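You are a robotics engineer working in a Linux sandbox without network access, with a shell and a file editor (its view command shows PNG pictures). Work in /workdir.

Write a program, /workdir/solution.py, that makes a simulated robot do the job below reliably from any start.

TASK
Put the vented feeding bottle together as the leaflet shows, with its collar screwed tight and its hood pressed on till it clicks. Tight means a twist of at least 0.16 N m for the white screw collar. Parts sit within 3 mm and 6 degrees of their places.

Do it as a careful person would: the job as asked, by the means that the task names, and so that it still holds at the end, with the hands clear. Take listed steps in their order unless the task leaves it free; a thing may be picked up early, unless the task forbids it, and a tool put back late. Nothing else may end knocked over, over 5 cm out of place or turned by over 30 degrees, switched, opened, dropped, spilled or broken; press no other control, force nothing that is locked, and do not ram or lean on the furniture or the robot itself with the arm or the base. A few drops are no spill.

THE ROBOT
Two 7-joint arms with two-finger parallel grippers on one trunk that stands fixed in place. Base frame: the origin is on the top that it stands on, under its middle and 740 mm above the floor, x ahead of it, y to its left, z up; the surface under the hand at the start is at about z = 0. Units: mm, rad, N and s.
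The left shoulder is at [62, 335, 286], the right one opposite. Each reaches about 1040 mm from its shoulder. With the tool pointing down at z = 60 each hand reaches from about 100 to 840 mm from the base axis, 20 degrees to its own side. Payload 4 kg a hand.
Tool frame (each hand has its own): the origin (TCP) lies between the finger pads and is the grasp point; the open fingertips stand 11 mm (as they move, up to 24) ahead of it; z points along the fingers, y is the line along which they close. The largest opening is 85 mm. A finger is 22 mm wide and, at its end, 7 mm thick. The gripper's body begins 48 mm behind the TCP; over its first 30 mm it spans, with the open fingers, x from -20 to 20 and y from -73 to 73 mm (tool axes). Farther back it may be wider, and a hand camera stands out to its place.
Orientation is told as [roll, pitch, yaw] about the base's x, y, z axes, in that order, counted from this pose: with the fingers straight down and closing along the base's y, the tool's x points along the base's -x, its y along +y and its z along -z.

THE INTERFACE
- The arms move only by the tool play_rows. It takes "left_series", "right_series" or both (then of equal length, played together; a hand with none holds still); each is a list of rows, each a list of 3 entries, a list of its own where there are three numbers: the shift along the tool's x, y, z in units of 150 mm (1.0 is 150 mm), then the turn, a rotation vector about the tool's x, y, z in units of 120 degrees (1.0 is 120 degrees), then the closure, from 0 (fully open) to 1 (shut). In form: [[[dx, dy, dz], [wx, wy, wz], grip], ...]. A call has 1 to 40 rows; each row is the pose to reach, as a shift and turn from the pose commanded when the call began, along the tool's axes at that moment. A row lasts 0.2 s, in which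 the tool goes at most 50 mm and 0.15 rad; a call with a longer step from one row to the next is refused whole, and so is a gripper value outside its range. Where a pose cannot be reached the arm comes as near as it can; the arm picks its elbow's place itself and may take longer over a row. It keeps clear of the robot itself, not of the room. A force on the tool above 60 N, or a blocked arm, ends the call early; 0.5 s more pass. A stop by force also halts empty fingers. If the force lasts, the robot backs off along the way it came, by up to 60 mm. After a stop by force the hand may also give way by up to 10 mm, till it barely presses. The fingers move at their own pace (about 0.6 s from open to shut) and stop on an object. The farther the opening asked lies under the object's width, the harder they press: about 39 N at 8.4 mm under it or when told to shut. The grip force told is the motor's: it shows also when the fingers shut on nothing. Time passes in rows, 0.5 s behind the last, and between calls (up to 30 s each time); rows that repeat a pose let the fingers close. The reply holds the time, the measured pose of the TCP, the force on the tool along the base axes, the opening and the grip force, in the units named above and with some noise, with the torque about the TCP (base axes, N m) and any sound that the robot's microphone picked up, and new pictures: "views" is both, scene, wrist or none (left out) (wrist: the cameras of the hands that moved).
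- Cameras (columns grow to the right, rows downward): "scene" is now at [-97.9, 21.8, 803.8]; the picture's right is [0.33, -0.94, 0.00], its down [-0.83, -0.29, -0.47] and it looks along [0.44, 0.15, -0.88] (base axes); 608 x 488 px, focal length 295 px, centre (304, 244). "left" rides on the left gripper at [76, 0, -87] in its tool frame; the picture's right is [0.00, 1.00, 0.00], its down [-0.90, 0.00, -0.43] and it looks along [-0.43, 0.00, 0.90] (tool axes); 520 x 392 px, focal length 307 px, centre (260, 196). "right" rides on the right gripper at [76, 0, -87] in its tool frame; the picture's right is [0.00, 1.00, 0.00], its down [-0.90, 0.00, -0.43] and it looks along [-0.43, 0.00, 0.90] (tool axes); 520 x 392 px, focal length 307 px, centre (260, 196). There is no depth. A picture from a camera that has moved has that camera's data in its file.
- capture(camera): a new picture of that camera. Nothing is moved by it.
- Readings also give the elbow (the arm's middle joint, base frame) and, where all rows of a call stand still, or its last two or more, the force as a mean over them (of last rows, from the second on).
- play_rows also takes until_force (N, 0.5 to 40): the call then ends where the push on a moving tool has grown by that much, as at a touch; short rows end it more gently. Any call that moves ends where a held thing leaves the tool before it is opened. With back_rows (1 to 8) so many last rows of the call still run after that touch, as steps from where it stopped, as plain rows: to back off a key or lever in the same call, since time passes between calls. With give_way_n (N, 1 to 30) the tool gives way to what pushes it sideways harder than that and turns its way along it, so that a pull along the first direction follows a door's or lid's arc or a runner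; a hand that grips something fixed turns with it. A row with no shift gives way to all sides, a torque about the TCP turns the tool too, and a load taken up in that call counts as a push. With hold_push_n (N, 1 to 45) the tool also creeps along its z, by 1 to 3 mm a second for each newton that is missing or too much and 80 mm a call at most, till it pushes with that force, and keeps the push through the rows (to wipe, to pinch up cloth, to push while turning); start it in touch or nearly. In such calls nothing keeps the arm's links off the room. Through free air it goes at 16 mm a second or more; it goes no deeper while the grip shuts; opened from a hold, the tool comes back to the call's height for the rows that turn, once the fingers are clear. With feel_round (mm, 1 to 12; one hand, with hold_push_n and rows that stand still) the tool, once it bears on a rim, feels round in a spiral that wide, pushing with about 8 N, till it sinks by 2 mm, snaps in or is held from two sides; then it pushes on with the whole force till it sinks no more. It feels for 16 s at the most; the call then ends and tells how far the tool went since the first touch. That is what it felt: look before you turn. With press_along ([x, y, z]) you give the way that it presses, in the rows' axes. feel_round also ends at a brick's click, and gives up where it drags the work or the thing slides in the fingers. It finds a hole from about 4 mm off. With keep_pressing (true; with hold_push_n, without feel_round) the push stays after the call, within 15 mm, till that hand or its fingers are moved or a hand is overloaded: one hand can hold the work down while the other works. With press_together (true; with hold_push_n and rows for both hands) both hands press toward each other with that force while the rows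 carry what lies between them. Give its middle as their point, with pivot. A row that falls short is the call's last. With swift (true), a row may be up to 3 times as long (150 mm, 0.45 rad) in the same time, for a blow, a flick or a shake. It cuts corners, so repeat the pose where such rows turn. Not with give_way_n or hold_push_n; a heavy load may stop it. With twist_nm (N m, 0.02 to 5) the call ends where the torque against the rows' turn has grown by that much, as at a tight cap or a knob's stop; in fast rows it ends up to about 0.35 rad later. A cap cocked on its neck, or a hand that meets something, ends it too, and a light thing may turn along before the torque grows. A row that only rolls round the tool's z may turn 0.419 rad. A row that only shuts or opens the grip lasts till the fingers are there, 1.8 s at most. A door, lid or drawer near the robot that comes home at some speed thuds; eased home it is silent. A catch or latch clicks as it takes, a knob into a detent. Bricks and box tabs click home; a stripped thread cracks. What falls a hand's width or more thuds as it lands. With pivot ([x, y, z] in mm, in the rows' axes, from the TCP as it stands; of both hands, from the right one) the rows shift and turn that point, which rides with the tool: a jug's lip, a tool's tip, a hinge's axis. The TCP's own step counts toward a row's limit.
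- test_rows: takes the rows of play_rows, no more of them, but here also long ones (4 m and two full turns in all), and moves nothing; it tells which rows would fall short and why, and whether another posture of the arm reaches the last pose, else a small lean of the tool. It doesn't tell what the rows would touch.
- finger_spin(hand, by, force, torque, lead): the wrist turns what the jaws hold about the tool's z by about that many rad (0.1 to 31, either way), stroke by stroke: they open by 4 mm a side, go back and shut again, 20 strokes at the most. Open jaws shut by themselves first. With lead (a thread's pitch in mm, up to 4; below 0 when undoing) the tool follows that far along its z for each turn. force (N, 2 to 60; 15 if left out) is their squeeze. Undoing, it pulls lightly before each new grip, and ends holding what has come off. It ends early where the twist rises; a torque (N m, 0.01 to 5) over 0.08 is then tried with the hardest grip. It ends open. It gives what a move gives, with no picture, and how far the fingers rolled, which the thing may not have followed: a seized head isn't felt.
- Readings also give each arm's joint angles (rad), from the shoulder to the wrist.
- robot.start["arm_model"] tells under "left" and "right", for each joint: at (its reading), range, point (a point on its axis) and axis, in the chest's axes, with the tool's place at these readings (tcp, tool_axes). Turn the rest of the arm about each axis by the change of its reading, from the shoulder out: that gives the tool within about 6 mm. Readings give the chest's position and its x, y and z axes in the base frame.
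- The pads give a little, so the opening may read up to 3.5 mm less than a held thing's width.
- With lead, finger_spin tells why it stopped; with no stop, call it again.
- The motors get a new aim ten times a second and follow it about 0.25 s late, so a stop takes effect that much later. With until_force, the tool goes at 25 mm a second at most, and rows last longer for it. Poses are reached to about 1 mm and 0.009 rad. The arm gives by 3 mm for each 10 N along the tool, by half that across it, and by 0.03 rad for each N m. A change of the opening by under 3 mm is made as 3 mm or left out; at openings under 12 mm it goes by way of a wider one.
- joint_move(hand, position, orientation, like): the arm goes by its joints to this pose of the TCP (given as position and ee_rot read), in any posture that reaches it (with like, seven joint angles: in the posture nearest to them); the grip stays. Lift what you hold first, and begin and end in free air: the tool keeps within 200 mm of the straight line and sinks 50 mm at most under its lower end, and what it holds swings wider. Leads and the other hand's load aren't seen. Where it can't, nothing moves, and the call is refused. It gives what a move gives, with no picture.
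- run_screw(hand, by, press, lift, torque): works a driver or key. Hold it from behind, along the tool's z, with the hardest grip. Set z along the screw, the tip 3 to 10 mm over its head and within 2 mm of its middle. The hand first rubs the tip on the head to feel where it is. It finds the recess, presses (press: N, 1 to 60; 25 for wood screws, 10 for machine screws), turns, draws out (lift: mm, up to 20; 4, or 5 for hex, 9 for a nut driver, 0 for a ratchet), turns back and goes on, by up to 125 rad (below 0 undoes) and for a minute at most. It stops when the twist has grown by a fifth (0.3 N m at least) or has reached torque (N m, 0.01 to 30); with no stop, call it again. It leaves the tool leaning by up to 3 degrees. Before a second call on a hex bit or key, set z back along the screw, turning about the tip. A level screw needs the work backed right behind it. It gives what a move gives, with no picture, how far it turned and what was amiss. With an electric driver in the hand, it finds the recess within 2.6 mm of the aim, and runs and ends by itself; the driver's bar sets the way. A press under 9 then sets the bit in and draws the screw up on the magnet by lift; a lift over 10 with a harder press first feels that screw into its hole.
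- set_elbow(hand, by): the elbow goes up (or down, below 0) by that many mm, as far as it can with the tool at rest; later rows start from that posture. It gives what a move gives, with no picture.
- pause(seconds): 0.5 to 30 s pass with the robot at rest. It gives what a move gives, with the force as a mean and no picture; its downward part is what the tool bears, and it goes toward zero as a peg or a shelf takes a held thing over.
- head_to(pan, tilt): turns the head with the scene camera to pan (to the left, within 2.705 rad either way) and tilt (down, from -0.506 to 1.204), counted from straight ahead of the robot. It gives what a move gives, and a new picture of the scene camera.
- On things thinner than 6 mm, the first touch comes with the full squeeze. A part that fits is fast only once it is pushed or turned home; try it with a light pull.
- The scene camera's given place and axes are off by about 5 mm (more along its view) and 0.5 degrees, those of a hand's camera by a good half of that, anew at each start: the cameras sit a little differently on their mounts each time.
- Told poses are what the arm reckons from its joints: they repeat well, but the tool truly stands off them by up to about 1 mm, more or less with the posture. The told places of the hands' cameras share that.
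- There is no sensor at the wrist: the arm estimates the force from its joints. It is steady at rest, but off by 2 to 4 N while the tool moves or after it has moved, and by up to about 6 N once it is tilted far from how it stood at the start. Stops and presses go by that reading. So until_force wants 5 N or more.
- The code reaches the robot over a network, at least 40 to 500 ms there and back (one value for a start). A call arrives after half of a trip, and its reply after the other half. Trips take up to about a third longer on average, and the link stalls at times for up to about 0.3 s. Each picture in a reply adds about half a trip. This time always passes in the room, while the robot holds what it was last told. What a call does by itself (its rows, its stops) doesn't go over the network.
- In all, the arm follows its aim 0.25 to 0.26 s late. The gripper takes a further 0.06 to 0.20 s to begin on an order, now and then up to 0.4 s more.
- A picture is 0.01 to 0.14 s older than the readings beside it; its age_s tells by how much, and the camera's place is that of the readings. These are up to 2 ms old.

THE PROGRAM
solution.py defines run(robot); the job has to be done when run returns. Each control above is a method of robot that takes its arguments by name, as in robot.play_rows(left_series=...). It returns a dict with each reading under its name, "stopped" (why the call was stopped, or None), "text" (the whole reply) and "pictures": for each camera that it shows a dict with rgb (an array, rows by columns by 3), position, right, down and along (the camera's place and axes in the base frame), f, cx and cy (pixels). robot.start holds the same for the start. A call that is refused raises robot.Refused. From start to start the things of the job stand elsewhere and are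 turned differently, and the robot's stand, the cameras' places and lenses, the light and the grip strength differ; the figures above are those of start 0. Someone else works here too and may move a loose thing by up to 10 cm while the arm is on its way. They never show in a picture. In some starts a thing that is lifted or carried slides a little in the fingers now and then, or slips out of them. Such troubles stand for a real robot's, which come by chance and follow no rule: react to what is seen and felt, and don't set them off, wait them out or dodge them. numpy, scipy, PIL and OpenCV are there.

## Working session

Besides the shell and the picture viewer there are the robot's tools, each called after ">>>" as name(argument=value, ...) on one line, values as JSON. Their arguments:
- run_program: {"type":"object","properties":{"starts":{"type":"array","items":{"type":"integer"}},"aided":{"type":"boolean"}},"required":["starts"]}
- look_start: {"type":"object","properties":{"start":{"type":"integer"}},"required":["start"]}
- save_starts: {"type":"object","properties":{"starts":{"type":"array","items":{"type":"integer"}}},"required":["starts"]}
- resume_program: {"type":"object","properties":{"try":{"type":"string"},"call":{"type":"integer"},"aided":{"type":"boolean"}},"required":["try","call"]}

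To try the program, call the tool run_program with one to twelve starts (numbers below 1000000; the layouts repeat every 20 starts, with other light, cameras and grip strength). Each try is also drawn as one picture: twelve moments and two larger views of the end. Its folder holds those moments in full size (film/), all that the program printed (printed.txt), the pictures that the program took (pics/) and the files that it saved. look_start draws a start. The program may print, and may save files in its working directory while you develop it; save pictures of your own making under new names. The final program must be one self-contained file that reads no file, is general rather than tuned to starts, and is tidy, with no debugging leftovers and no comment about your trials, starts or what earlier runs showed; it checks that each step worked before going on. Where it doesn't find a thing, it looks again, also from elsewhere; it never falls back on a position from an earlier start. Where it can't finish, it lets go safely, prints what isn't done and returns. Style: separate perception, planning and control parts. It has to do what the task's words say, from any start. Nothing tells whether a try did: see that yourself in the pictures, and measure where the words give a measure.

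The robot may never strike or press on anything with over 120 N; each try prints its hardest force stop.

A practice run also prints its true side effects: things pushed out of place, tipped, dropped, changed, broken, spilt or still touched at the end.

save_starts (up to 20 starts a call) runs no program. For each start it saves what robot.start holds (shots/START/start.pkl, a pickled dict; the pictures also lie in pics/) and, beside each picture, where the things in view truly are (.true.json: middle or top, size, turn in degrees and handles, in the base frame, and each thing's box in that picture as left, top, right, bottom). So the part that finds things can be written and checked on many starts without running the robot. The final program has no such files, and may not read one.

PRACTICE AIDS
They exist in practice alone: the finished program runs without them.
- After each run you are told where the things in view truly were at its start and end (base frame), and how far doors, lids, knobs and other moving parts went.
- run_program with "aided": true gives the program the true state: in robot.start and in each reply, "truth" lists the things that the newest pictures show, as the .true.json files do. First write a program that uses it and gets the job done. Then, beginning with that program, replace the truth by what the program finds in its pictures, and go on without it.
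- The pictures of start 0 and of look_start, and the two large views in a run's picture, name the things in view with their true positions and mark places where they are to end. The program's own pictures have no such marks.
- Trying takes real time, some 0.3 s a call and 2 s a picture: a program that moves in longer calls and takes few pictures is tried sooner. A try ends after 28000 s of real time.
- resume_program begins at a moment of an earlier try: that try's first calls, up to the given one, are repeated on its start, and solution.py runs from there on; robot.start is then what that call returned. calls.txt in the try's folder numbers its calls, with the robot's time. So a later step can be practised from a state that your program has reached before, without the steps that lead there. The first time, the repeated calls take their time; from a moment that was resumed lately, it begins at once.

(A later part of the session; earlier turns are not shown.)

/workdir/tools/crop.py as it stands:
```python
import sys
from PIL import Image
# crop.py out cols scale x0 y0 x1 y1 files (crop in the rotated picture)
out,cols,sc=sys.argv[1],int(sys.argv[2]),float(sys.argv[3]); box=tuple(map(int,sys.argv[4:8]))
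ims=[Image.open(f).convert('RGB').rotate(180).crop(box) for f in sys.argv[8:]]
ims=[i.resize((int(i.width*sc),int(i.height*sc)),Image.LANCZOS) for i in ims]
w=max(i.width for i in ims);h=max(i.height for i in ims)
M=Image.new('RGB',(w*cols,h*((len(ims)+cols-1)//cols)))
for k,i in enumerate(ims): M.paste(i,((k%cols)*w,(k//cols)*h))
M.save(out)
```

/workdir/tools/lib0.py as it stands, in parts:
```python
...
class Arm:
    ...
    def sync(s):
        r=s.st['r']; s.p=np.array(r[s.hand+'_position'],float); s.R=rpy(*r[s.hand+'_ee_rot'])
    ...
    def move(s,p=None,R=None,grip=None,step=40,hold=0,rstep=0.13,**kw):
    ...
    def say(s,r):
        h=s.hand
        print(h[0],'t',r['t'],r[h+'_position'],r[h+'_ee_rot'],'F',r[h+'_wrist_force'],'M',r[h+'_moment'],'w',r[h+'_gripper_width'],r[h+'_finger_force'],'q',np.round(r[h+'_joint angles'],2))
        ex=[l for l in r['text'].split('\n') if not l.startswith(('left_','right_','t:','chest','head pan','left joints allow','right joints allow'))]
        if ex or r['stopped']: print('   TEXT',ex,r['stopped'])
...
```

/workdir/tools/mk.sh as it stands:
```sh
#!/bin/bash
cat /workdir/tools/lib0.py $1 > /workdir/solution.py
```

>>> resume_program(try="006_start0", call=21, aided=true)

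```text
start 0: the program ran to its end; ended at 87 s after 18 calls; force stops 0; side effects: feeder collar is still touched; picture: runs/007_start0/film.png
truly, at the start (base frame, mm): wide-neck feeding bottle middle [239.0, 134.0, 63.0], turned -76.0 degrees; blue vent tube middle [266.0, 330.0, 65.0], turned -88.0 degrees; green vent plug middle [254.0, 260.0, 13.0], turned -88.0 degrees; yellow latex teat middle [282.0, -1.0, 25.0], turned -122.0 degrees; white screw collar middle [274.0, -76.0, 21.0], turned -122.0 degrees; blue teat hood middle [210.0, -116.0, 25.0], turned -122.0 degrees; feeding bottle leaflet middle [561.0, 109.0, 133.0], turned -73.0 degrees; teat parts tray middle [259.0, -66.0, 7.0], turned -122.0 degrees; vent parts tray middle [257.0, 295.0, 32.0], turned -88.0 degrees
truly, at the end (base frame, mm): wide-neck feeding bottle middle [239.0, 134.0, 63.0], turned -76.0 degrees; blue vent tube middle [239.0, 133.0, 73.0], turned -88.0 degrees; yellow latex teat middle [238.0, 133.0, 156.0], turned -123.0 degrees; white screw collar middle [239.0, 133.0, 137.0], turned -33.0 degrees; blue teat hood middle [206.0, -116.0, 25.0], turned -128.0 degrees; vent parts tray middle [257.0, 295.0, 32.0], turned -88.0 degrees; teat parts tray middle [259.0, -67.0, 7.0], turned -122.0 degrees; feeding bottle leaflet middle [561.0, 109.0, 133.0], turned -73.0 degrees
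4, -0.4, 0.1] M [-0.06, -0.08, -0.08] w 57.3 38.1 q [ 1.35  0.52  0.24  1.46 -0.13  1.18 -0.78]
 {'bottle': ([239.0, 134.0, 63.0], 0, -76.0), 'tube': ([239.0, 134.0, 73.0], 0, -88.0), 'plug': ([240.0, 135.0, 136.0], 0, -88.0), 'teat': ([239.0, 135.0, 156.0], 0, -122.0), 'collar': ([238.0, 133.0, 204.0], 0, -33.0), 'hood': ([206.0, -116.0, 25.0], 0, -128.0)}
r t 83.6 [238.7, 133.0, 175.2] [0.001, -0.002, -2.829] F [0.4, -1.6, 0.1] M [0.35, -0.12, 0.01] w 57.3 37.7 q [ 1.34  0.56  0.22  1.53 -0.14  1.06 -0.77]
 {'bottle': ([239.0, 134.0, 63.0], 0, -76.0), 'tube': ([239.0, 134.0, 73.0], 0, -88.0), 'plug': ([240.0, 135.0, 136.0], 0, -88.0), 'teat': ([239.0, 135.0, 156.0], 0, -122.0), 'collar': ([238.0, 133.0, 160.0], 0, -33.0), 'hood': ([206.0, -116.0, 25.0], 0, -128.0)}
r t 86.4 [239.6, 133.5, 152.3] [0.003, -0.004, -2.829] F [-0.2, -1.3, 1.5] M [0.16, -0.2, -0.04] w 57.3 37.8 q [ 1.34  0.6   0.22  1.56 -0.14  1.   -0.76]
   TEXT ["stopped in row 11 (right hand): the force on the tool changed by as much as was asked; the commanded pose now lies on the row's line, as far along as the tool got"] stopped in row 11 (right hand): the force on the tool changed by as much as was asked; the commanded pose now lies on the row's line, as far along as the tool got
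 {'bottle': ([239.0, 134.0, 63.0], 0, -76.0), 'tube': ([239.0, 133.0, 73.0], 0, -88.0), 'plug': ([238.0, 133.0, 136.0], 0, -88.0), 'teat': ([238.0, 133.0, 156.0], 0, -123.0), 'collar': ([239.0, 133.0, 137.0], 0, -33.0), 'hood': ([206.0, -116.0, 25.0], 0, -128.0)}
t: 86.4
left_position: [300.0, 599.7, 349.5]
left_ee_rot: [0.0, 0.001, -2.296]
left_wrist_force: [-1.2, -0.5, -1.5]
left_moment: [0.08, -0.09, -0.16]
left_gripper_width: 85.1
left_finger_force: 0.1
left_joint angles: [-0.752, 0.115, 0.11, 1.599, -0.012, 1.428, 0.019]
left_elbow: [92.0, 366.9, 703.8]
right_position: [239.6, 133.5, 152.3]
right_ee_rot: [0.003, -0.004, -2.829]
right_wrist_force: [-0.2, -1.3, 1.5]
right_moment: [0.16, -0.2, -0.04]
right_gripper_width: 57.3
right_finger_force: 37.8
right_joint angles: [1.335, 0.597, 0.216, 1.562, -0.143, 1.004, -0.764]
right_elbow: [121.0, -100.0, 632.9]
right joints allow a turn about the tool's z of: [2.793, -4.712]
chest position: [-0.0, 0.0, 285.9]
chest axes: [[1.0, 0.0, 0.0], [0.0, 1.0, 0.0], [0.0, 0.0, 1.0]]
head pan, tilt: [0.337, 1.084]
stopped in row 11 (right hand): the force on the tool changed by as much as was asked; the commanded pose now lies on the row's line, as far along as the tool got
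```

```bash
cd /workdir; grep -v "^ {" runs/007_start0/printed.txt | cut -c1-130 | sed 's/q \[.*//' | head -20; cat runs/007_start0/calls.txt | tail -5; P=runs/007_start0/pics; python3 tools/crop.py tmp/a.png 4 1.3 110 20 410 300 $(ls $P/*right.png | tail -12)
```

```text
r t 51.4 [281.8, -1.7, 209.7] [-0.004, 0.0, -3.049] F [-0.8, 0.7, -0.8] M [-0.09, -0.22, 0.11] w 55.0 0.1 
r t 53.0 [282.0, -2.1, 89.8] [-0.002, 0.0, -3.047] F [-0.2, -0.2, 0.9] M [-0.14, -0.13, 0.04] w 55.0 0.0 
r t 54.7 [281.6, -1.8, 31.6] [-0.002, 0.0, -3.047] F [-0.5, -1.1, -0.1] M [-0.05, -0.24, -0.03] w 55.0 0.0 
r t 56.3 [281.7, -1.7, 32.1] [-0.002, 0.0, -3.047] F [-0.5, -0.8, 1.7] M [0.01, -0.24, -0.01] w 32.3 2.9 
r t 57.9 [281.7, -1.8, 32.6] [-0.002, 0.0, -3.047] F [-0.7, -1.2, 1.0] M [0.02, -0.28, 0.02] w 28.8 8.5 
r t 60.3 [281.6, -2.0, 200.1] [-0.002, 0.0, -3.047] F [0.4, 0.6, -0.8] M [-0.18, -0.16, 0.07] w 28.8 7.9 
r t 62.5 [239.5, 133.7, 199.6] [-0.002, 0.0, -3.047] F [0.4, -1.1, 0.0] M [0.14, -0.07, 0.0] w 28.8 8.1 
r t 65.1 [239.4, 134.4, 173.7] [-0.002, 0.0, -3.047] F [1.2, 1.3, 0.8] M [-0.19, -0.04, 0.03] w 28.8 7.3 
   TEXT ["stopped in row 9 (right hand): the force on the tool changed by as much as was asked; the commanded pose now lies on the
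r t 66.1 [239.7, 133.4, 173.6] [-0.002, 0.0, -3.047] F [0.4, 1.2, -0.2] M [-0.17, -0.15, 0.03] w 55.0 0.1 
r t 67.6 [239.0, 133.1, 230.2] [-0.002, 0.0, -3.047] F [0.0, 0.6, -0.6] M [-0.03, -0.32, -0.05] w 55.0 0.1 
teat done {'bottle': ([239.0, 134.0, 63.0], 0, -76.0), 'tube': ([239.0, 134.0, 73.0], 0, -88.0), 'plug': ([240.0, 135.0, 136.0], 0
r t 70.3 [274.8, -77.0, 230.7] [-0.003, -0.004, 1.948] F [-1.0, -0.4, -0.5] M [-0.03, -0.33, -0.07] w 80.3 0.2 
r t 72.1 [274.4, -77.4, 90.2] [0.0, 0.004, 1.953] F [-1.0, -1.0, 1.0] M [0.25, -0.31, -0.11] w 80.3 0.1 
r t 73.7 [273.4, -76.5, 38.0] [0.022, 0.002, 1.951] F [-0.2, 0.7, 17.1] M [-0.21, 0.71, -0.04] w 82.6 6.7 
r t 75.5 [275.1, -76.7, 36.4] [0.003, 0.003, 1.946] F [1.5, -2.3, 11.3] M [0.05, 0.26, 0.11] w 57.3 38.2 
r t 78.1 [274.3, -77.0, 220.7] [-0.003, 0.003, 1.946] F [1.0, -1.0, -1.5] M [0.11, -0.06, -0.03] w 57.3 38.6 
r t 81.5 [238.8, 133.4, 219.6] [0.001, -0.004, -2.829] F [0.4, -0.4, 0.1] M [-0.06, -0.08, -0.08] w 57.3 38.1 
r t 83.6 [238.7, 133.0, 175.2] [0.001, -0.002, -2.829] F [0.4, -1.6, 0.1] M [0.35, -0.12, 0.01] w 57.3 37.7 
r t 86.4 [239.6, 133.5, 152.3] [0.003, -0.004, -2.829] F [-0.2, -1.3, 1.5] M [0.16, -0.2, -0.04] w 57.3 37.8 
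35 75.5 s play_rows
36 78.1 s play_rows
37 81.5 s play_rows
38 83.6 s play_rows
39 86.4 s play_rows
```

View /workdir/tmp/a.png

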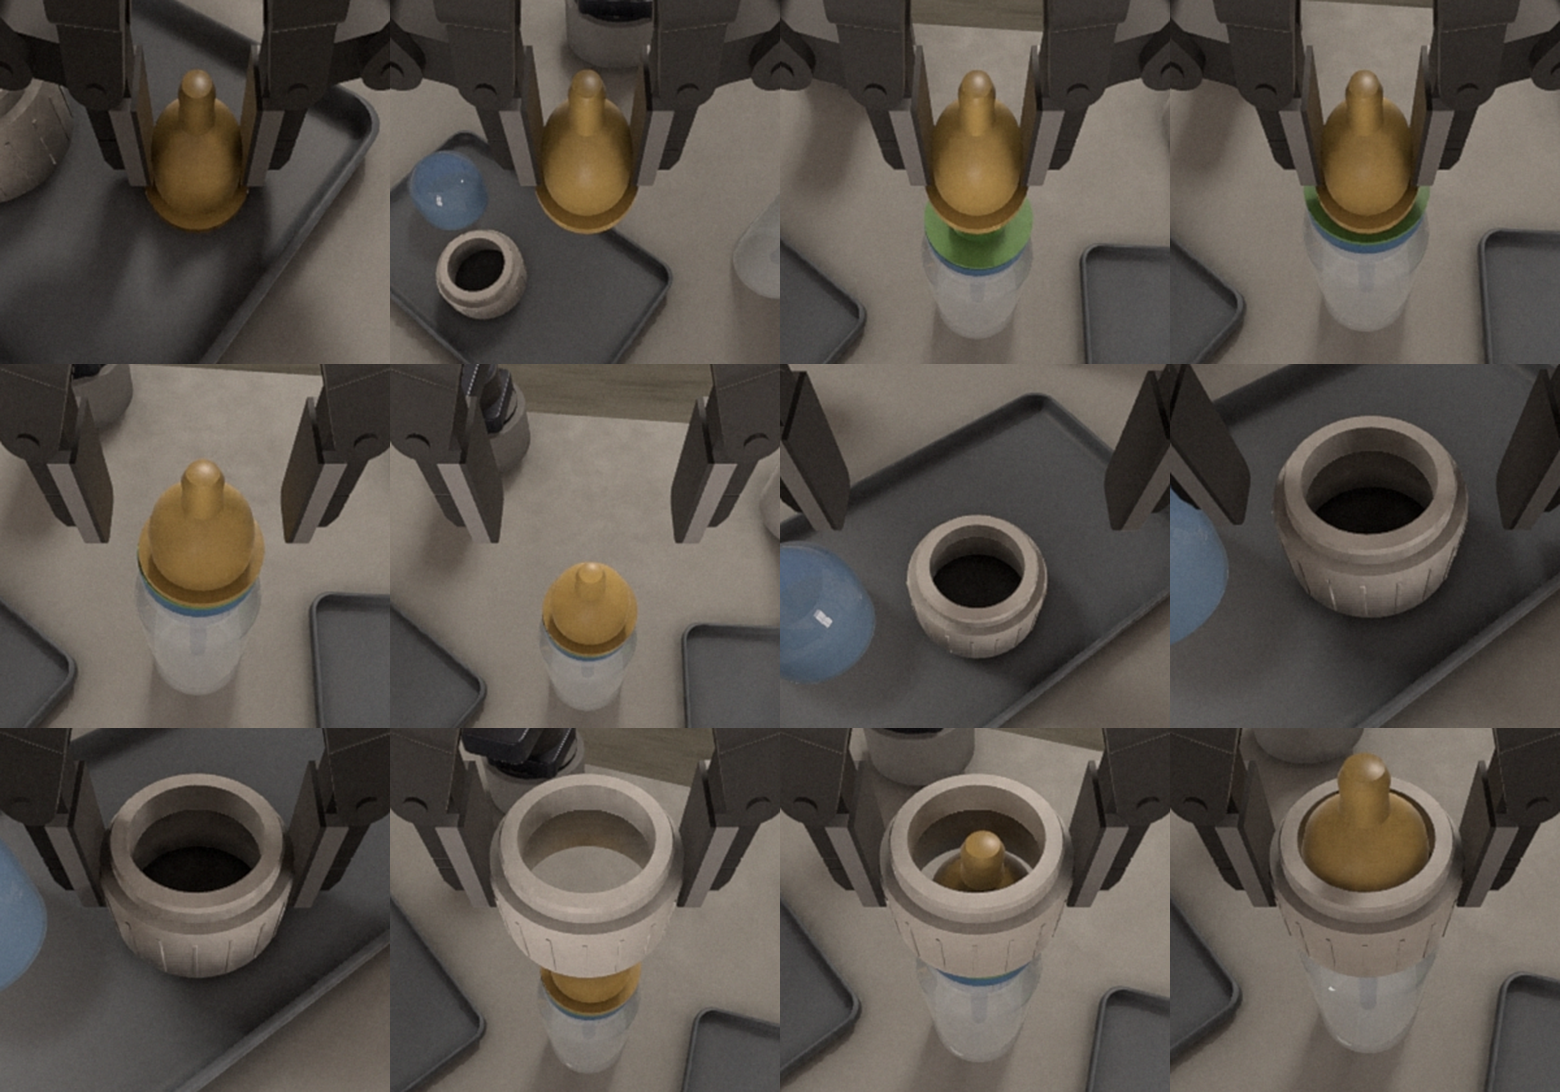

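```bash
cd /workdir; cat >> tools/lib0.py <<'E'
def g(w): return 1-w/85
def rz(a): return Rot.from_rotvec([0,0,a]).as_matrix()
def brief(r,names=('bottle','collar','teat','hood')):
    T={t['name'].split()[-1]:t for t in r.get('truth',[])}
    print('      ',{k:(t['centre'],t['tilt'],t['yaw']) for k,t in T.items() if k in names})
E
cat > tmp/e6.py <<'E'
def run(robot):
    st={'r':robot.start}
    A=Arm(robot,'right',st); A.grip=1
    for k in range(4):
        n=6 if k==0 else 12
        for i in range(n//2):
            r=A.move(R=A.R@rz(0.8),rstep=0.2,hold_push_n=15,views='wrist'); brief(r)
        p=A.p.copy()
        A.move(grip=g(72))
        A.move(R=A.R@rz(-4.8),rstep=0.4)
        A.move(grip=1)
E
tools/mk.sh tmp/e6.py
```

```text
(no output)
```

>>> resume_program(try="007_start0", call=39, aided=true)

```text
start 0: the program ran to its end; ended at 124 s after 33 calls; force stops 0; side effects: feeder collar is still touched; picture: runs/008_start0/film.png
truly, at the start (base frame, mm): wide-neck feeding bottle middle [239.0, 134.0, 63.0], turned -76.0 degrees; blue vent tube middle [266.0, 330.0, 65.0], turned -88.0 degrees; green vent plug middle [254.0, 260.0, 13.0], turned -88.0 degrees; yellow latex teat middle [282.0, -1.0, 25.0], turned -122.0 degrees; white screw collar middle [274.0, -76.0, 21.0], turned -122.0 degrees; blue teat hood middle [210.0, -116.0, 25.0], turned -122.0 degrees; feeding bottle leaflet middle [561.0, 109.0, 133.0], turned -73.0 degrees; teat parts tray middle [259.0, -66.0, 7.0], turned -122.0 degrees; vent parts tray middle [257.0, 295.0, 32.0], turned -88.0 degrees
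truly, at the end (base frame, mm): wide-neck feeding bottle middle [239.0, 134.0, 63.0], turned -81.0 degrees; blue vent tube middle [240.0, 134.0, 73.0], turned -94.0 degrees; yellow latex teat middle [239.0, 133.0, 157.0], turned -128.0 degrees; white screw collar middle [240.0, 134.0, 136.0], turned -166.0 degrees; vent parts tray middle [257.0, 295.0, 32.0], turned -88.0 degrees; teat parts tray middle [259.0, -67.0, 7.0], turned -122.0 degrees; feeding bottle leaflet middle [561.0, 109.0, 133.0], turned -73.0 degrees
  0.87  1.21  1.6  -0.85  1.28 -3.06]
   TEXT ["right hand out of reach, approached as far as the arm can: row 1 (row 1: the arm would meet the robot's body; short by 0.0 mm and 0.192 rad)"] None
       {'bottle': ([239.0, 134.0, 63.0], 0, -81.0), 'teat': ([240.0, 133.0, 157.0], 4, -129.0), 'collar': ([240.0, 134.0, 136.0], 0, -166.0), 'hood': ([208.0, -128.0, 25.0], 0, -108.0)}
r t 118.8 [238.5, 133.3, 146.1] [-0.002, -0.002, 0.58] F [0.6, -0.1, 0.0] M [-0.07, -0.31, 0.0] w 57.0 38.3 q [ 1.86  0.87  1.21  1.6  -0.85  1.28 -3.06]
   TEXT ["right hand out of reach, approached as far as the arm can: row 1 (row 1: the arm would meet the robot's body; short by 0.0 mm and 0.192 rad)"] None
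       {'bottle': ([239.0, 134.0, 63.0], 0, -81.0), 'teat': ([240.0, 133.0, 157.0], 4, -129.0), 'collar': ([240.0, 134.0, 136.0], 0, -166.0), 'hood': ([208.0, -128.0, 25.0], 0, -108.0)}
r t 119.8 [238.5, 133.3, 146.1] [-0.002, -0.002, 0.58] F [0.8, -0.1, -0.3] M [-0.08, -0.27, 0.01] w 57.0 38.4 q [ 1.86  0.87  1.21  1.6  -0.85  1.28 -3.06]
   TEXT ["right hand out of reach, approached as far as the arm can: row 1 (row 1: the arm would meet the robot's body; short by 0.0 mm and 0.192 rad)"] None
       {'bottle': ([239.0, 134.0, 63.0], 0, -81.0), 'teat': ([240.0, 133.0, 157.0], 4, -129.0), 'collar': ([240.0, 134.0, 136.0], 0, -166.0), 'hood': ([208.0, -128.0, 25.0], 0, -108.0)}
r t 120.7 [238.5, 133.3, 146.1] [-0.002, -0.002, 0.58] F [0.6, -0.2, -0.3] M [-0.07, -0.3, 0.0] w 57.0 38.8 q [ 1.86  0.87  1.21  1.6  -0.85  1.28 -3.06]
   TEXT ["right hand out of reach, approached as far as the arm can: row 1 (row 1: the arm would meet the robot's body; short by 0.0 mm and 0.192 rad)"] None
       {'bottle': ([239.0, 134.0, 63.0], 0, -81.0), 'teat': ([240.0, 133.0, 157.0], 4, -129.0), 'collar': ([240.0, 134.0, 136.0], 0, -166.0), 'hood': ([208.0, -128.0, 25.0], 0, -108.0)}
r t 121.8 [238.5, 133.3, 146.0] [-0.002, -0.002, 0.58] F [0.7, -0.2, -0.2] M [-0.06, -0.28, 0.01] w 72.0 0.1 q [ 1.86  0.88  1.21  1.6  -0.85  1.28 -3.06]
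r t 122.6 [238.5, 133.3, 146.1] [-0.002, -0.002, 0.58] F [0.6, -0.5, 0.1] M [-0.02, -0.31, -0.01] w 72.0 0.0 q [ 1.86  0.87  1.21  1.6  -0.85  1.28 -3.06]
   TEXT ["right hand out of reach, approached as far as the arm can: row 1 (row 1: the arm would meet the robot's body; short by 0.0 mm and 0.367 rad)"] None
r t 124.1 [238.5, 133.4, 146.2] [-0.002, -0.002, 0.58] F [0.4, 0.1, 0.2] M [-0.07, -0.33, 0.01] w 57.0 38.8 q [ 1.86  0.88  1.21  1.6  -0.85  1.28 -3.06]
```

```bash
cd /workdir; head -36 runs/008_start0/printed.txt | cut -c1-200
```

```text
r t 87.9 [239.2, 134.9, 155.6] [-0.004, 0.0, 2.661] F [-0.2, -0.2, 13.6] M [-0.06, -0.02, 0.19] w 57.0 34.9 q [ 1.46  0.61  0.41  1.57 -0.27  1.02 -1.45]
       {'bottle': ([240.0, 135.0, 62.0], 0, -81.0), 'teat': ([240.0, 134.0, 157.0], 3, -128.0), 'collar': ([240.0, 135.0, 137.0], 0, -75.0), 'hood': ([208.0, -128.0, 25.0], 0, -108.0)}
r t 89.7 [239.4, 135.7, 154.9] [-0.004, -0.003, 1.857] F [-1.3, -2.3, 16.9] M [-0.01, -0.13, 0.0] w 56.3 34.8 q [ 1.57  0.64  0.61  1.57 -0.4   1.05 -2.14]
       {'bottle': ([240.0, 135.0, 62.0], 0, -81.0), 'teat': ([240.0, 135.0, 157.0], 3, -128.0), 'collar': ([240.0, 135.0, 136.0], 0, -121.0), 'hood': ([208.0, -128.0, 25.0], 0, -108.0)}
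r t 91.6 [240.1, 135.4, 154.7] [0.0, -0.004, 1.063] F [-0.8, -1.3, 15.6] M [0.09, -0.29, 0.05] w 56.3 34.9 q [ 1.68  0.69  0.81  1.58 -0.54  1.1  -2.82]
       {'bottle': ([240.0, 135.0, 62.0], 0, -82.0), 'teat': ([240.0, 134.0, 157.0], 3, -128.0), 'collar': ([240.0, 135.0, 136.0], 0, -167.0), 'hood': ([208.0, -128.0, 25.0], 0, -108.0)}
r t 93.3 [239.9, 135.3, 154.8] [-0.002, -0.002, 1.063] F [0.7, -1.0, -0.4] M [0.31, -0.16, 0.09] w 72.3 0.0 q [ 1.68  0.69  0.81  1.58 -0.54  1.11 -2.82]
r t 94.6 [239.1, 133.1, 145.7] [0.0, 0.005, 0.578] F [0.5, -0.6, 0.9] M [0.26, -0.19, 0.12] w 72.3 0.0 q [ 1.85  0.88  1.21  1.6  -0.85  1.28 -3.06]
   TEXT ["right hand out of reach, approached as far as the arm can: row 2 (row 2: the arm would meet the robot's body; short by 0.0 mm and 0.262 rad)"] None
r t 96.1 [238.6, 132.9, 146.0] [0.0, -0.002, 0.58] F [0.5, -0.4, -0.2] M [0.07, -0.25, -0.1] w 57.0 38.0 q [ 1.86  0.87  1.21  1.6  -0.85  1.27 -3.06]
r t 97.0 [238.6, 132.9, 146.0] [0.0, -0.002, 0.58] F [0.4, -0.3, -0.1] M [0.05, -0.28, -0.1] w 57.0 38.9 q [ 1.86  0.87  1.21  1.6  -0.85  1.28 -3.06]
   TEXT ["right hand out of reach, approached as far as the arm can: row 1 (row 1: the arm would meet the robot's body; short by 0.0 mm and 0.192 rad)"] None
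       {'bottle': ([239.0, 134.0, 63.0], 1, -81.0), 'teat': ([240.0, 132.0, 157.0], 4, -129.0), 'collar': ([240.0, 134.0, 136.0], 1, -166.0), 'hood': ([208.0, -128.0, 25.0], 0, -108.0)}
r t 98.0 [238.6, 132.9, 146.0] [0.0, -0.002, 0.58] F [0.6, -0.4, -0.2] M [0.06, -0.24, -0.09] w 57.0 38.8 q [ 1.86  0.87  1.21  1.6  -0.85  1.28 -3.06]
   TEXT ["right hand out of reach, approached as far as the arm can: row 1 (row 1: the arm would meet the robot's body; short by 0.0 mm and 0.192 rad)"] None
       {'bottle': ([239.0, 134.0, 63.0], 1, -81.0), 'teat': ([240.0, 132.0, 157.0], 4, -129.0), 'collar': ([240.0, 134.0, 136.0], 1, -166.0), 'hood': ([208.0, -128.0, 25.0], 0, -108.0)}
r t 98.9 [238.6, 132.9, 146.0] [0.0, -0.002, 0.58] F [0.3, -0.5, -0.1] M [0.08, -0.27, -0.09] w 57.0 38.4 q [ 1.86  0.87  1.21  1.6  -0.85  1.28 -3.06]
   TEXT ["right hand out of reach, approached as far as the arm can: row 1 (row 1: the arm would meet the robot's body; short by 0.0 mm and 0.192 rad)"] None
       {'bottle': ([239.0, 134.0, 63.0], 1, -81.0), 'teat': ([240.0, 132.0, 157.0], 4, -129.0), 'collar': ([240.0, 134.0, 136.0], 1, -166.0), 'hood': ([208.0, -128.0, 25.0], 0, -108.0)}
r t 99.9 [238.6, 132.9, 146.0] [0.0, -0.002, 0.58] F [0.4, -0.4, -0.2] M [0.07, -0.26, -0.11] w 57.0 38.4 q [ 1.86  0.87  1.21  1.6  -0.85  1.28 -3.06]
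   TEXT ["right hand out of reach, approached as far as the arm can: row 1 (row 1: the arm would meet the robot's body; short by 0.0 mm and 0.192 rad)"] None
       {'bottle': ([239.0, 134.0, 63.0], 1, -81.0), 'teat': ([240.0, 132.0, 157.0], 4, -129.0), 'collar': ([240.0, 134.0, 136.0], 1, -166.0), 'hood': ([208.0, -128.0, 25.0], 0, -108.0)}
r t 100.8 [238.6, 132.9, 145.9] [0.0, -0.002, 0.58] F [0.5, -0.5, 0.0] M [0.08, -0.25, -0.09] w 57.0 38.5 q [ 1.86  0.87  1.21  1.6  -0.85  1.28 -3.06]
   TEXT ["right hand out of reach, approached as far as the arm can: row 1 (row 1: the arm would meet the robot's body; short by 0.0 mm and 0.192 rad)"] None
       {'bottle': ([239.0, 134.0, 63.0], 0, -81.0), 'teat': ([240.0, 132.0, 157.0], 4, -129.0), 'collar': ([240.0, 134.0, 136.0], 1, -166.0), 'hood': ([208.0, -128.0, 25.0], 0, -108.0)}
r t 101.8 [238.6, 132.9, 145.9] [0.0, -0.002, 0.58] F [0.3, -0.5, -0.1] M [0.09, -0.28, -0.1] w 57.0 38.3 q [ 1.86  0.87  1.21  1.6  -0.85  1.28 -3.06]
   TEXT ["right hand out of reach, approached as far as the arm can: row 1 (row 1: the arm would meet the robot's body; short by 0.0 mm and 0.192 rad)"] None
       {'bottle': ([239.0, 134.0, 63.0], 0, -81.0), 'teat': ([240.0, 132.0, 157.0], 4, -129.0), 'collar': ([240.0, 134.0, 136.0], 1, -166.0), 'hood': ([208.0, -128.0, 25.0], 0, -108.0)}
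r t 103.0 [238.6, 132.9, 145.9] [0.0, -0.002, 0.58] F [0.5, -0.4, -0.1] M [0.06, -0.27, -0.09] w 72.0 0.0 q [ 1.86  0.87  1.21  1.6  -0.85  1.28 -3.06]
r t 103.8 [238.6, 132.9, 145.9] [0.0, -0.002, 0.58] F [0.4, -0.6, 0.1] M [0.09, -0.27, -0.07] w 72.0 0.0 q [ 1.86  0.87  1.21  1.6  -0.85  1.28 -3.06]
   TEXT ["right hand out of reach, approached as far as the arm can: row 1 (row 1: the arm would meet the robot's body; short by 0.0 mm and 0.367 rad)"] None
r t 105.5 [238.6, 133.2, 146.0] [0.0, -0.002, 0.58] F [0.5, -0.1, 0.2] M [-0.04, -0.27, 0.01] w 57.0 38.9 q [ 1.86  0.87  1.21  1.6  -0.85  1.28 -3.06]
r t 106.5 [238.6, 133.2, 146.0] [0.0, -0.002, 0.58] F [0.5, -0.1, -0.1] M [-0.04, -0.29, 0.0] w 57.0 39.2 q [ 1.86  0.87  1.21  1.6  -0.85  1.28 -3.06]
   TEXT ["right hand out of reach, approached as far as the arm can: row 1 (row 1: the arm would meet the robot's body; short by 0.0 mm and 0.192 rad)"] None
       {'bottle': ([239.0, 134.0, 63.0], 0, -81.0), 'teat': ([240.0, 132.0, 157.0], 4, -129.0), 'collar': ([240.0, 134.0, 136.0], 0, -166.0), 'hood': ([208.0, -128.0, 25.0], 0, -108.0)}
r t 107.4 [238.6, 133.2, 146.0] [0.0, -0.002, 0.58] F [0.6, -0.3, -0.1] M [-0.01, -0.28, 0.0] w 57.0 38.3 q [ 1.86  0.87  1.21  1.6  -0.85  1.28 -3.06]
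```

View /workdir/runs/008_start0/film.png

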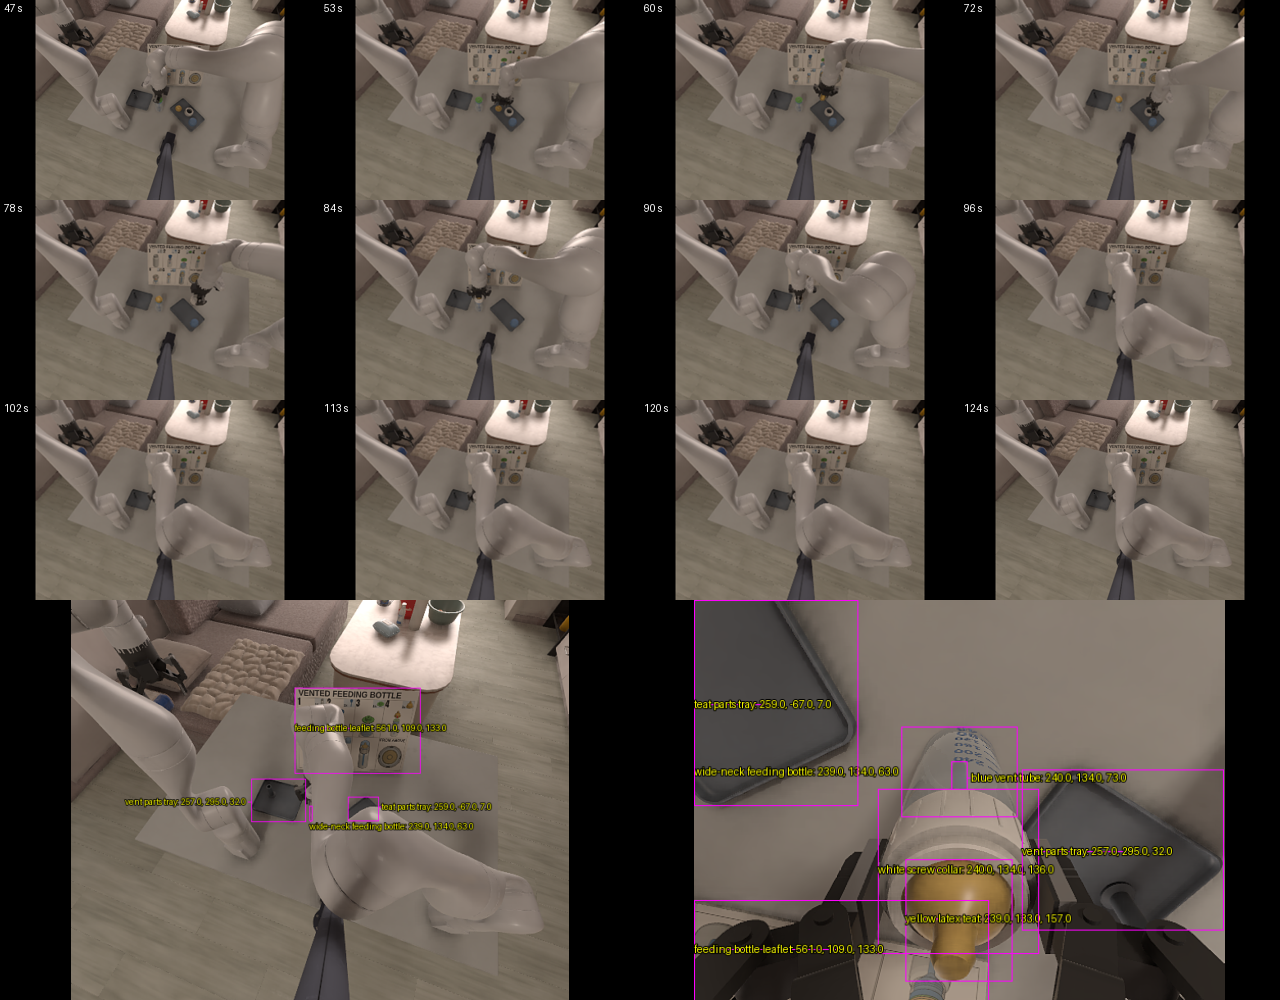

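```bash
cd /workdir; cat >> tools/lib0.py <<'E'
def spin(A,a,rate=0.2,grip=None,dz=0,hold=0,**kw):
    if grip is not None: A.grip=grip
    n=int(np.ceil(abs(a)/rate))
    rows=[[[0,0,dz*k/n/150],[0,0,a*k/n/np.radians(120)],A.grip] for k in range(1,n+1)]
    rows+=[rows[-1]]*hold
    r=A.robot.play_rows(**{A.hand+'_series':rows},**kw); A.st['r']=r; A.sync(); A.say(r); return r
E
cat > tmp/e6.py <<'E'
def run(robot):
    st={'r':robot.start}
    A=Arm(robot,'right',st); A.grip=1
    for k in range(7):
        for i in range(2 if k==0 else 4):
            r=spin(A,0.8,hold_push_n=15,hold=2,views='wrist' if i%2 else 'none')
            if i%2: brief(r,('bottle','collar','teat'))
        A.move(grip=g(72))
        spin(A,-3.2,0.4)
        A.move(grip=1)
E
tools/mk.sh tmp/e6.py
```

```text
(no output)
```

>>> resume_program(try="007_start0", call=39, aided=true)

```text
start 0: the program ran to its end; ended at 191 s after 47 calls; force stops 0; side effects: feeder is still touched; feeder teat is still touched; feeder collar is still touched; picture: runs/009_start0/film.png
truly, at the start (base frame, mm): wide-neck feeding bottle middle [239.0, 134.0, 63.0], turned -76.0 degrees; blue vent tube middle [266.0, 330.0, 65.0], turned -88.0 degrees; green vent plug middle [254.0, 260.0, 13.0], turned -88.0 degrees; yellow latex teat middle [282.0, -1.0, 25.0], turned -122.0 degrees; white screw collar middle [274.0, -76.0, 21.0], turned -122.0 degrees; blue teat hood middle [210.0, -116.0, 25.0], turned -122.0 degrees; feeding bottle leaflet middle [561.0, 109.0, 133.0], turned -73.0 degrees; teat parts tray middle [259.0, -66.0, 7.0], turned -122.0 degrees; vent parts tray middle [257.0, 295.0, 32.0], turned -88.0 degrees
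truly, at the end (base frame, mm): wide-neck feeding bottle middle [239.0, 135.0, 62.0], turned 42.0 degrees; blue vent tube middle [239.0, 135.0, 72.0], turned 42.0 degrees; yellow latex teat middle [239.0, 135.0, 151.0], turned 125.0 degrees; white screw collar middle [239.0, 135.0, 132.0], turned -161.0 degrees; blue teat hood middle [208.0, -128.0, 25.0], turned -108.0 degrees; vent parts tray middle [257.0, 295.0, 32.0], turned -88.0 degrees; teat parts tray middle [259.0, -67.0, 7.0], turned -122.0 degrees; feeding bottle leaflet middle [561.0, 109.0, 133.0], turned -73.0 degrees
7] M [-0.09, -0.19, -0.04] w 57.3 38.6 q [ 0.61  0.97 -1.15  1.57  0.93  1.23 -1.61]
       {'bottle': ([240.0, 135.0, 62.0], 0, -80.0), 'teat': ([239.0, 135.0, 151.0], 0, 35.0), 'collar': ([240.0, 135.0, 132.0], 0, 66.0)}
r t 165.8 [239.8, 134.1, 118.5] [0.001, 0.004, 2.658] F [-0.1, -3.4, 14.5] M [0.18, -0.09, 0.26] w 57.3 38.6 q [ 0.68  0.86 -0.95  1.57  0.76  1.11 -2.3 ]
r t 168.0 [238.9, 134.6, 118.5] [0.002, -0.002, 1.859] F [-0.5, -1.0, 14.9] M [-0.36, -0.1, -0.08] w 57.3 38.8 q [ 0.78  0.77 -0.72  1.58  0.57  1.01 -2.95]
       {'bottle': ([239.0, 135.0, 62.0], 0, -172.0), 'teat': ([239.0, 135.0, 151.0], 0, -57.0), 'collar': ([239.0, 135.0, 132.0], 0, -26.0)}
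r t 169.7 [239.2, 135.6, 121.1] [0.0, -0.004, 1.857] F [0.8, -1.9, 3.4] M [0.21, -0.14, -0.04] w 72.0 0.1 q [ 0.78  0.76 -0.72  1.58  0.56  1.01 -2.95]
r t 173.2 [238.9, 135.3, 117.5] [0.009, 0.003, -1.229] F [1.0, -0.2, 14.1] M [-0.11, -0.09, -0.03] w 72.0 0.0 q [ 0.56  1.12 -1.39  1.58  1.12  1.4  -0.14]
r t 175.1 [238.1, 135.3, 117.9] [0.002, 0.005, -1.229] F [0.0, -1.3, 13.6] M [0.07, 0.03, -0.12] w 57.6 38.3 q [ 0.56  1.12 -1.39  1.58  1.12  1.4  -0.14]
r t 177.3 [238.9, 135.9, 117.7] [0.0, 0.007, -2.021] F [-0.2, -0.2, 15.9] M [0.3, -0.25, 0.07] w 57.6 38.3 q [ 0.58  1.01 -1.23  1.58  0.99  1.27 -0.86]
r t 179.5 [240.6, 135.5, 117.7] [-0.002, 0.007, -2.822] F [1.3, -1.0, 16.1] M [-0.17, -0.25, -0.02] w 57.6 38.9 q [ 0.64  0.9  -1.03  1.58  0.84  1.15 -1.55]
       {'bottle': ([240.0, 136.0, 62.0], 0, 116.0), 'teat': ([240.0, 135.0, 151.0], 0, 34.0), 'collar': ([240.0, 136.0, 132.0], 0, -98.0)}
r t 181.8 [240.7, 135.1, 117.7] [-0.002, 0.005, 2.66] F [2.3, -0.4, 14.6] M [-0.3, -0.24, 0.01] w 57.6 39.0 q [ 0.74  0.8  -0.81  1.58  0.65  1.05 -2.22]
r t 184.0 [240.4, 135.1, 117.8] [-0.002, 0.005, 1.861] F [0.9, -2.5, 15.7] M [-0.13, 0.08, 0.06] w 57.6 38.8 q [ 0.86  0.73 -0.58  1.58  0.46  0.98 -2.86]
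       {'bottle': ([240.0, 135.0, 62.0], 0, 24.0), 'teat': ([240.0, 136.0, 151.0], 0, -58.0), 'collar': ([240.0, 135.0, 132.0], 0, 170.0)}
r t 185.7 [240.4, 135.8, 120.6] [-0.002, 0.003, 1.859] F [0.5, -1.8, 5.1] M [0.17, -0.12, -0.02] w 72.3 0.0 q [ 0.86  0.72 -0.58  1.57  0.45  0.98 -2.85]
r t 189.3 [238.7, 135.5, 117.5] [0.002, 0.002, -1.234] F [-0.1, -0.2, 14.7] M [0.15, -0.23, -0.04] w 72.3 0.0 q [ 0.56  1.14 -1.4   1.57  1.13  1.42 -0.15]
r t 191.0 [239.1, 135.6, 117.9] [0.005, 0.007, -1.23] F [1.1, 1.2, 16.0] M [-0.1, -0.23, 0.16] w 57.6 38.0 q [ 0.55  1.13 -1.4   1.58  1.13  1.41 -0.15]
```

```bash
cd /workdir; cat runs/009_start0/printed.txt | cut -c1-200 | sed 's/\.0\([],)]\)/\1/g; s/q \[.* \([-0-9.]*\) *\]/q7 \1/'
```

```text
r t 88.3 [239.1, 134.9, 155.4] [-0.004, 0, 2.66] F [-0.1, -0.5, 15.3] M [-0.08, 0.02, 0.18] w 57.0 35.0 q7 -1.45
r t 90.5 [239.2, 135.3, 155] [-0.004, -0.003, 1.859] F [0.6, -0.1, 14.2] M [-0.13, -0.02, 0.08] w 56.3 34.7 q7 -2.14
       {'bottle': ([240, 135, 62], 0, -81), 'teat': ([240, 134, 157], 3, -128), 'collar': ([240, 135, 136], 0, -121)}
r t 92.2 [239.7, 135.5, 154.9] [-0.004, -0.002, 1.859] F [1.5, 0.1, 0.4] M [-0.09, 0, 0] w 72.3 0.0 q7 -2.14
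r t 95.2 [239, 133.4, 146.5] [0, 0, -1.224] F [0.2, -0.9, -1.2] M [0.14, -0.01, 0.01] w 72.3 0.0 q7 0.03
r t 96.8 [239.1, 133.4, 147.2] [-0.002, -0.002, -1.224] F [0.4, -0.2, 2] M [0.03, -0.2, 0.1] w 57.3 38.7 q7 0.03
r t 99.0 [238.7, 134.4, 146.3] [-0.004, -0.002, -2.023] F [-1.3, -2.4, 16.3] M [0.05, -0.09, 0.29] w 57.3 38.4 q7 -0.65
r t 101.2 [238.3, 135, 146.1] [-0.005, 0.004, -2.822] F [0, -2.5, 15.3] M [0.2, 0.2, 0] w 57.3 38.8 q7 -1.32
       {'bottle': ([240, 136, 62], 0, -82), 'teat': ([239, 135, 157], 3, -128), 'collar': ([240, 136, 135], 0, 148)}
r t 103.4 [238.6, 136, 145.6] [-0.007, 0, 2.664] F [-1.1, -0.2, 13.6] M [0.08, -0.23, -0.02] w 57.3 39.2 q7 -1.98
r t 105.6 [239.3, 136.5, 145.1] [-0.005, -0.005, 1.857] F [0.4, 0.3, 14.4] M [-0.03, -0.34, 0.07] w 57.3 38.8 q7 -2.64
       {'bottle': ([240, 135, 62], 0, -83), 'teat': ([239, 134, 157], 4, -128), 'collar': ([240, 135, 135], 0, 56)}
r t 107.1 [239.1, 136.2, 145] [-0.005, -0.003, 1.857] F [0.7, -0.7, -0.2] M [0, -0.16, 0.12] w 72.0 0.1 q7 -2.64
r t 110.5 [239.1, 133.8, 135.9] [-0.002, 0, -1.22] F [0.4, -1, 0.2] M [0.22, 0, 0] w 72.0 0.0 q7 -0.16
r t 112.2 [239.4, 133.7, 136.9] [0, 0, -1.225] F [0.4, -1.6, 2.3] M [0.2, -0.08, 0.08] w 57.6 39.0 q7 -0.17
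r t 114.3 [238.9, 134, 136.5] [-0.003, -0.002, -2.023] F [-0.4, -2.3, 13.9] M [0.14, -0.27, -0.06] w 57.6 39.1 q7 -0.89
r t 116.6 [238.1, 134.7, 135.8] [-0.003, 0.001, -2.826] F [0.7, -0.9, 14.7] M [0.14, 0.11, 0.21] w 57.6 38.2 q7 -1.61
       {'bottle': ([239, 135, 62], 0, -84), 'teat': ([239, 135, 157], 3, -130), 'collar': ([239, 135, 134], 0, -36)}
r t 118.8 [238.4, 135.4, 135.6] [-0.005, 0.002, 2.66] F [-0.3, -0.7, 13.9] M [0.2, -0.02, 0.1] w 57.6 38.4 q7 -2.29
r t 121.0 [239.3, 135.8, 135.1] [-0.003, -0.001, 1.861] F [0.2, 0.5, 13.5] M [0.11, -0.36, -0.09] w 57.6 38.5 q7 -2.94
       {'bottle': ([240, 135, 62], 0, -85), 'teat': ([239, 134, 157], 3, -142), 'collar': ([240, 135, 133], 0, -127)}
r t 122.7 [239.2, 135.2, 135.1] [-0.003, 0, 1.861] F [0.9, -0.6, -1.5] M [0.11, -0.1, -0.09] w 72.3 0.0 q7 -2.94
r t 126.2 [239.7, 133.1, 127.1] [0.002, 0, -1.224] F [0.5, 0.3, 1.3] M [0.03, -0.21, 0.04] w 72.3 0.1 q7 -0.13
r t 127.9 [238.6, 133.2, 127.7] [0, 0, -1.222] F [0, -0.4, 2.8] M [-0.02, -0.28, 0.19] w 56.0 38.5 q7 -0.13
r t 130.1 [238.9, 133.5, 127.2] [0, 0, -2.021] F [0.3, -1.4, 14.6] M [-0.27, -0.01, 0.06] w 56.0 38.7 q7 -0.85
r t 132.3 [239.2, 133.9, 126.8] [0.002, 0, -2.826] F [-1.1, -3.3, 16.7] M [-0.16, -0.15, 0.11] w 56.0 38.8 q7 -1.54
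       {'bottle': ([239, 134, 62], 0, -12), 'teat': ([239, 133, 155], 0, -48), 'collar': ([239, 134, 132], 0, -146)}
r t 134.6 [239.3, 133.8, 126.5] [0.002, 0, 2.662] F [0.6, -3.4, 16.3] M [-0.04, 0.36, -0.02] w 56.0 38.6 q7 
r t 136.8 [239.2, 134.2, 126] [0, 0, 1.857] F [-0.8, -2.8, 14] M [-0.19, 0.09, 0.11] w 56.0 39.4 q7 -2.86
       {'bottle': ([239, 135, 62], 0, -14), 'teat': ([239, 134, 155], 0, -51), 'collar': ([239, 135, 132], 0, 122)}
r t 138.3 [238.9, 134.1, 126.7] [0, 0, 1.856] F [0.2, -0.7, 2] M [-0.02, -0.16, 0.12] w 73.0 0.1 q7 -2.86
r t 141.8 [239, 133, 121.1] [0, -0.002, -1.227] F [0.1, -2.1, 5.2] M [0.25, -0.39, 0.16] w 73.0 0.0 q7 -0.18
r t 143.3 [239.2, 133.4, 121.3] [-0.002, 0, -1.225] F [1.4, -2.9, 5.8] M [0.11, -0.05, 0.08] w 57.3 38.2 q7 -0.18
r t 145.5 [238.7, 134.7, 121.1] [-0.004, 0.002, -2.019] F [0.2, -1.3, 15.6] M [-0.11, 0.1, 0.16] w 57.3 38.8 q7 -0.91
r t 147.7 [238.4, 135.2, 121] [-0.005, 0.003, -2.822] F [-0.4, -0.2, 15.2] M [-0.02, 0.12, 0.03] w 57.3 38.7 q7 -1.63
       {'bottle': ([237, 135, 62], 0, 70), 'teat': ([238, 135, 152], 0, 36), 'collar': ([237, 135, 132], 0, -154)}
r t 150.0 [240, 135.3, 121.2] [-0.003, 0.004, 2.661] F [1, -0.1, 14.1] M [-0.05, -0.31, 0.06] w 57.3 38.9 q7 -2.31
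r t 152.2 [240.5, 135, 121.2] [-0.005, 0.002, 1.86] F [1.3, -2, 15.8] M [0.03, -0.1, 0.03] w 57.3 38.4 q7 -2.96
       {'bottle': ([240, 137, 62], 0, -21), 'teat': ([240, 136, 152], 0, -56), 'collar': ([240, 136, 132], 0, 115)}
r t 153.8 [240.5, 135.5, 122.9] [-0.005, 0.002, 1.86] F [0.5, -2.4, 2.6] M [0.45, -0.18, 0.05] w 72.3 0.2 q7 -2.96
r t 157.5 [239, 134.3, 118.3] [0.004, 0.005, -1.227] F [-0.9, 0.2, 11.2] M [-0.14, -0.34, -0.01] w 72.3 0.0 q7 -0.18
r t 159.2 [239.2, 134.3, 118.5] [0.006, 0.004, -1.227] F [0.4, -1, 11.5] M [0.02, -0.23, -0.05] w 57.3 38.8 q7 -0.18
r t 161.4 [240.3, 135.2, 118.5] [0.005, 0.005, -2.023] F [1.7, -0.8, 15.8] M [0.23, -0.19, 0.14] w 57.3 38.8 q7 -0.91
r t 163.6 [239.9, 134.8, 118.5] [0.005, 0.004, -2.822] F [1.3, -1.6, 15.7] M [-0.09, -0.19, -0.04] w 57.3 38.6 q7 -1.61
       {'bottle': ([240, 135, 62], 0, -80), 'teat': ([239, 135, 151], 0, 35), 'collar': ([240, 135, 132], 0, 66)}
r t 165.8 [239.8, 134.1, 118.5] [0.001, 0.004, 2.658] F [-0.1, -3.4, 14.5] M [0.18, -0.09, 0.26] w 57.3 38.6 q7 
r t 168.0 [238.9, 134.6, 118.5] [0.002, -0.002, 1.859] F [-0.5, -1, 14.9] M [-0.36, -0.1, -0.08] w 57.3 38.8 q7 -2.95
       {'bottle': ([239, 135, 62], 0, -172), 'teat': ([239, 135, 151], 0, -57), 'collar': ([239, 135, 132], 0, -26)}
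r t 169.7 [239.2, 135.6, 121.1] [0, -0.004, 1.857] F [0.8, -1.9, 3.4] M [0.21, -0.14, -0.04] w 72.0 0.1 q7 -2.95
r t 173.2 [238.9, 135.3, 117.5] [0.009, 0.003, -1.229] F [1, -0.2, 14.1] M [-0.11, -0.09, -0.03] w 72.0 0.0 q7 -0.14
r t 175.1 [238.1, 135.3, 117.9] [0.002, 0.005, -1.229] F [0, -1.3, 13.6] M [0.07, 0.03, -0.12] w 57.6 38.3 q7 -0.14
r t 177.3 [238.9, 135.9, 117.7] [0, 0.007, -2.021] F [-0.2, -0.2, 15.9] M [0.3, -0.25, 0.07] w 57.6 38.3 q7 -0.86
r t 179.5 [240.6, 135.5, 117.7] [-0.002, 0.007, -2.822] F [1.3, -1, 16.1] M [-0.17, -0.25, -0.02] w 57.6 38.9 q7 -1.55
       {'bottle': ([240, 136, 62], 0, 116), 'teat': ([240, 135, 151], 0, 34), 'collar': ([240, 136, 132], 0, -98)}
r t 181.8 [240.7, 135.1, 117.7] [-0.002, 0.005, 2.66] F [2.3, -0.4, 14.6] M [-0.3, -0.24, 0.01] w 57.6 39.0 q7 -2.22
r t 184.0 [240.4, 135.1, 117.8] [-0.002, 0.005, 1.861] F [0.9, -2.5, 15.7] M [-0.13, 0.08, 0.06] w 57.6 38.8 q7 -2.86
       {'bottle': ([240, 135, 62], 0, 24), 'teat': ([240, 136, 151], 0, -58), 'collar': ([240, 135, 132], 0, 170)}
r t 185.7 [240.4, 135.8, 120.6] [-0.002, 0.003, 1.859] F [0.5, -1.8, 5.1] M [0.17, -0.12, -0.02] w 72.3 0.0 q7 -2.85
r t 189.3 [238.7, 135.5, 117.5] [0.002, 0.002, -1.234] F [-0.1, -0.2, 14.7] M [0.15, -0.23, -0.04] w 72.3 0.0 q7 -0.15
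r t 191.0 [239.1, 135.6, 117.9] [0.005, 0.007, -1.23] F [1.1, 1.2, 16] M [-0.1, -0.23, 0.16] w 57.6 38.0 q7 -0.15
```

```bash
cd /workdir; cat > tmp/e7.py <<'E'
def run(robot):
    st={'r':robot.start}
    A=Arm(robot,'right',st); A.grip=1
    print(robot.start['text'][:0]); A.say(robot.start); brief(robot.start)
    def regrip(a,z):
        spin(A,0.001,dz=-7)
        A.move(grip=g(72))
        spin(A,-a,0.3)
        r=robot.set_elbow(hand='right',by=200); st['r']=r; A.sync(); A.say(r)
        A.move([239.5,134.5,z],hold=2)
        A.move(grip=1)
    spin(A,1.2,hold_push_n=15,hold=2)
    regrip(3.2,148)
    r=spin(A,2.6,hold_push_n=15,hold=2,views='wrist'); brief(r)
    regrip(2.6,147)
    r=spin(A,2.6,hold_push_n=15,hold=2,views='wrist'); brief(r)
    regrip(2.6,146)
    for k in range(2):
        for i in range(9):
            r=spin(A,0.3,rate=0.1,hold_push_n=15,hold=2,views='wrist'); brief(r,('bottle','collar','teat'))
        regrip(2.7,145)
E
tools/mk.sh tmp/e7.py; cat > tools/pp.sh <<'E'
#!/bin/bash
f=$(ls -d /workdir/runs/${1}* | tail -1)/printed.txt
cat $f | cut -c1-${2:-260} | sed 's/\.0\([],)]\)/\1/g; s/\[[-0-9.]*, [-0-9.]*, \([-0-9.]*\)\] F/yaw \1 F/; s/q \[ *[-0-9.]* *[-0-9.]* *\([-0-9.]*\) .* \([-0-9.][-0-9.]*\) *\]/q3 \1 q7 \2/'
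E
chmod +x tools/pp.sh
```

```text
(no output)
```

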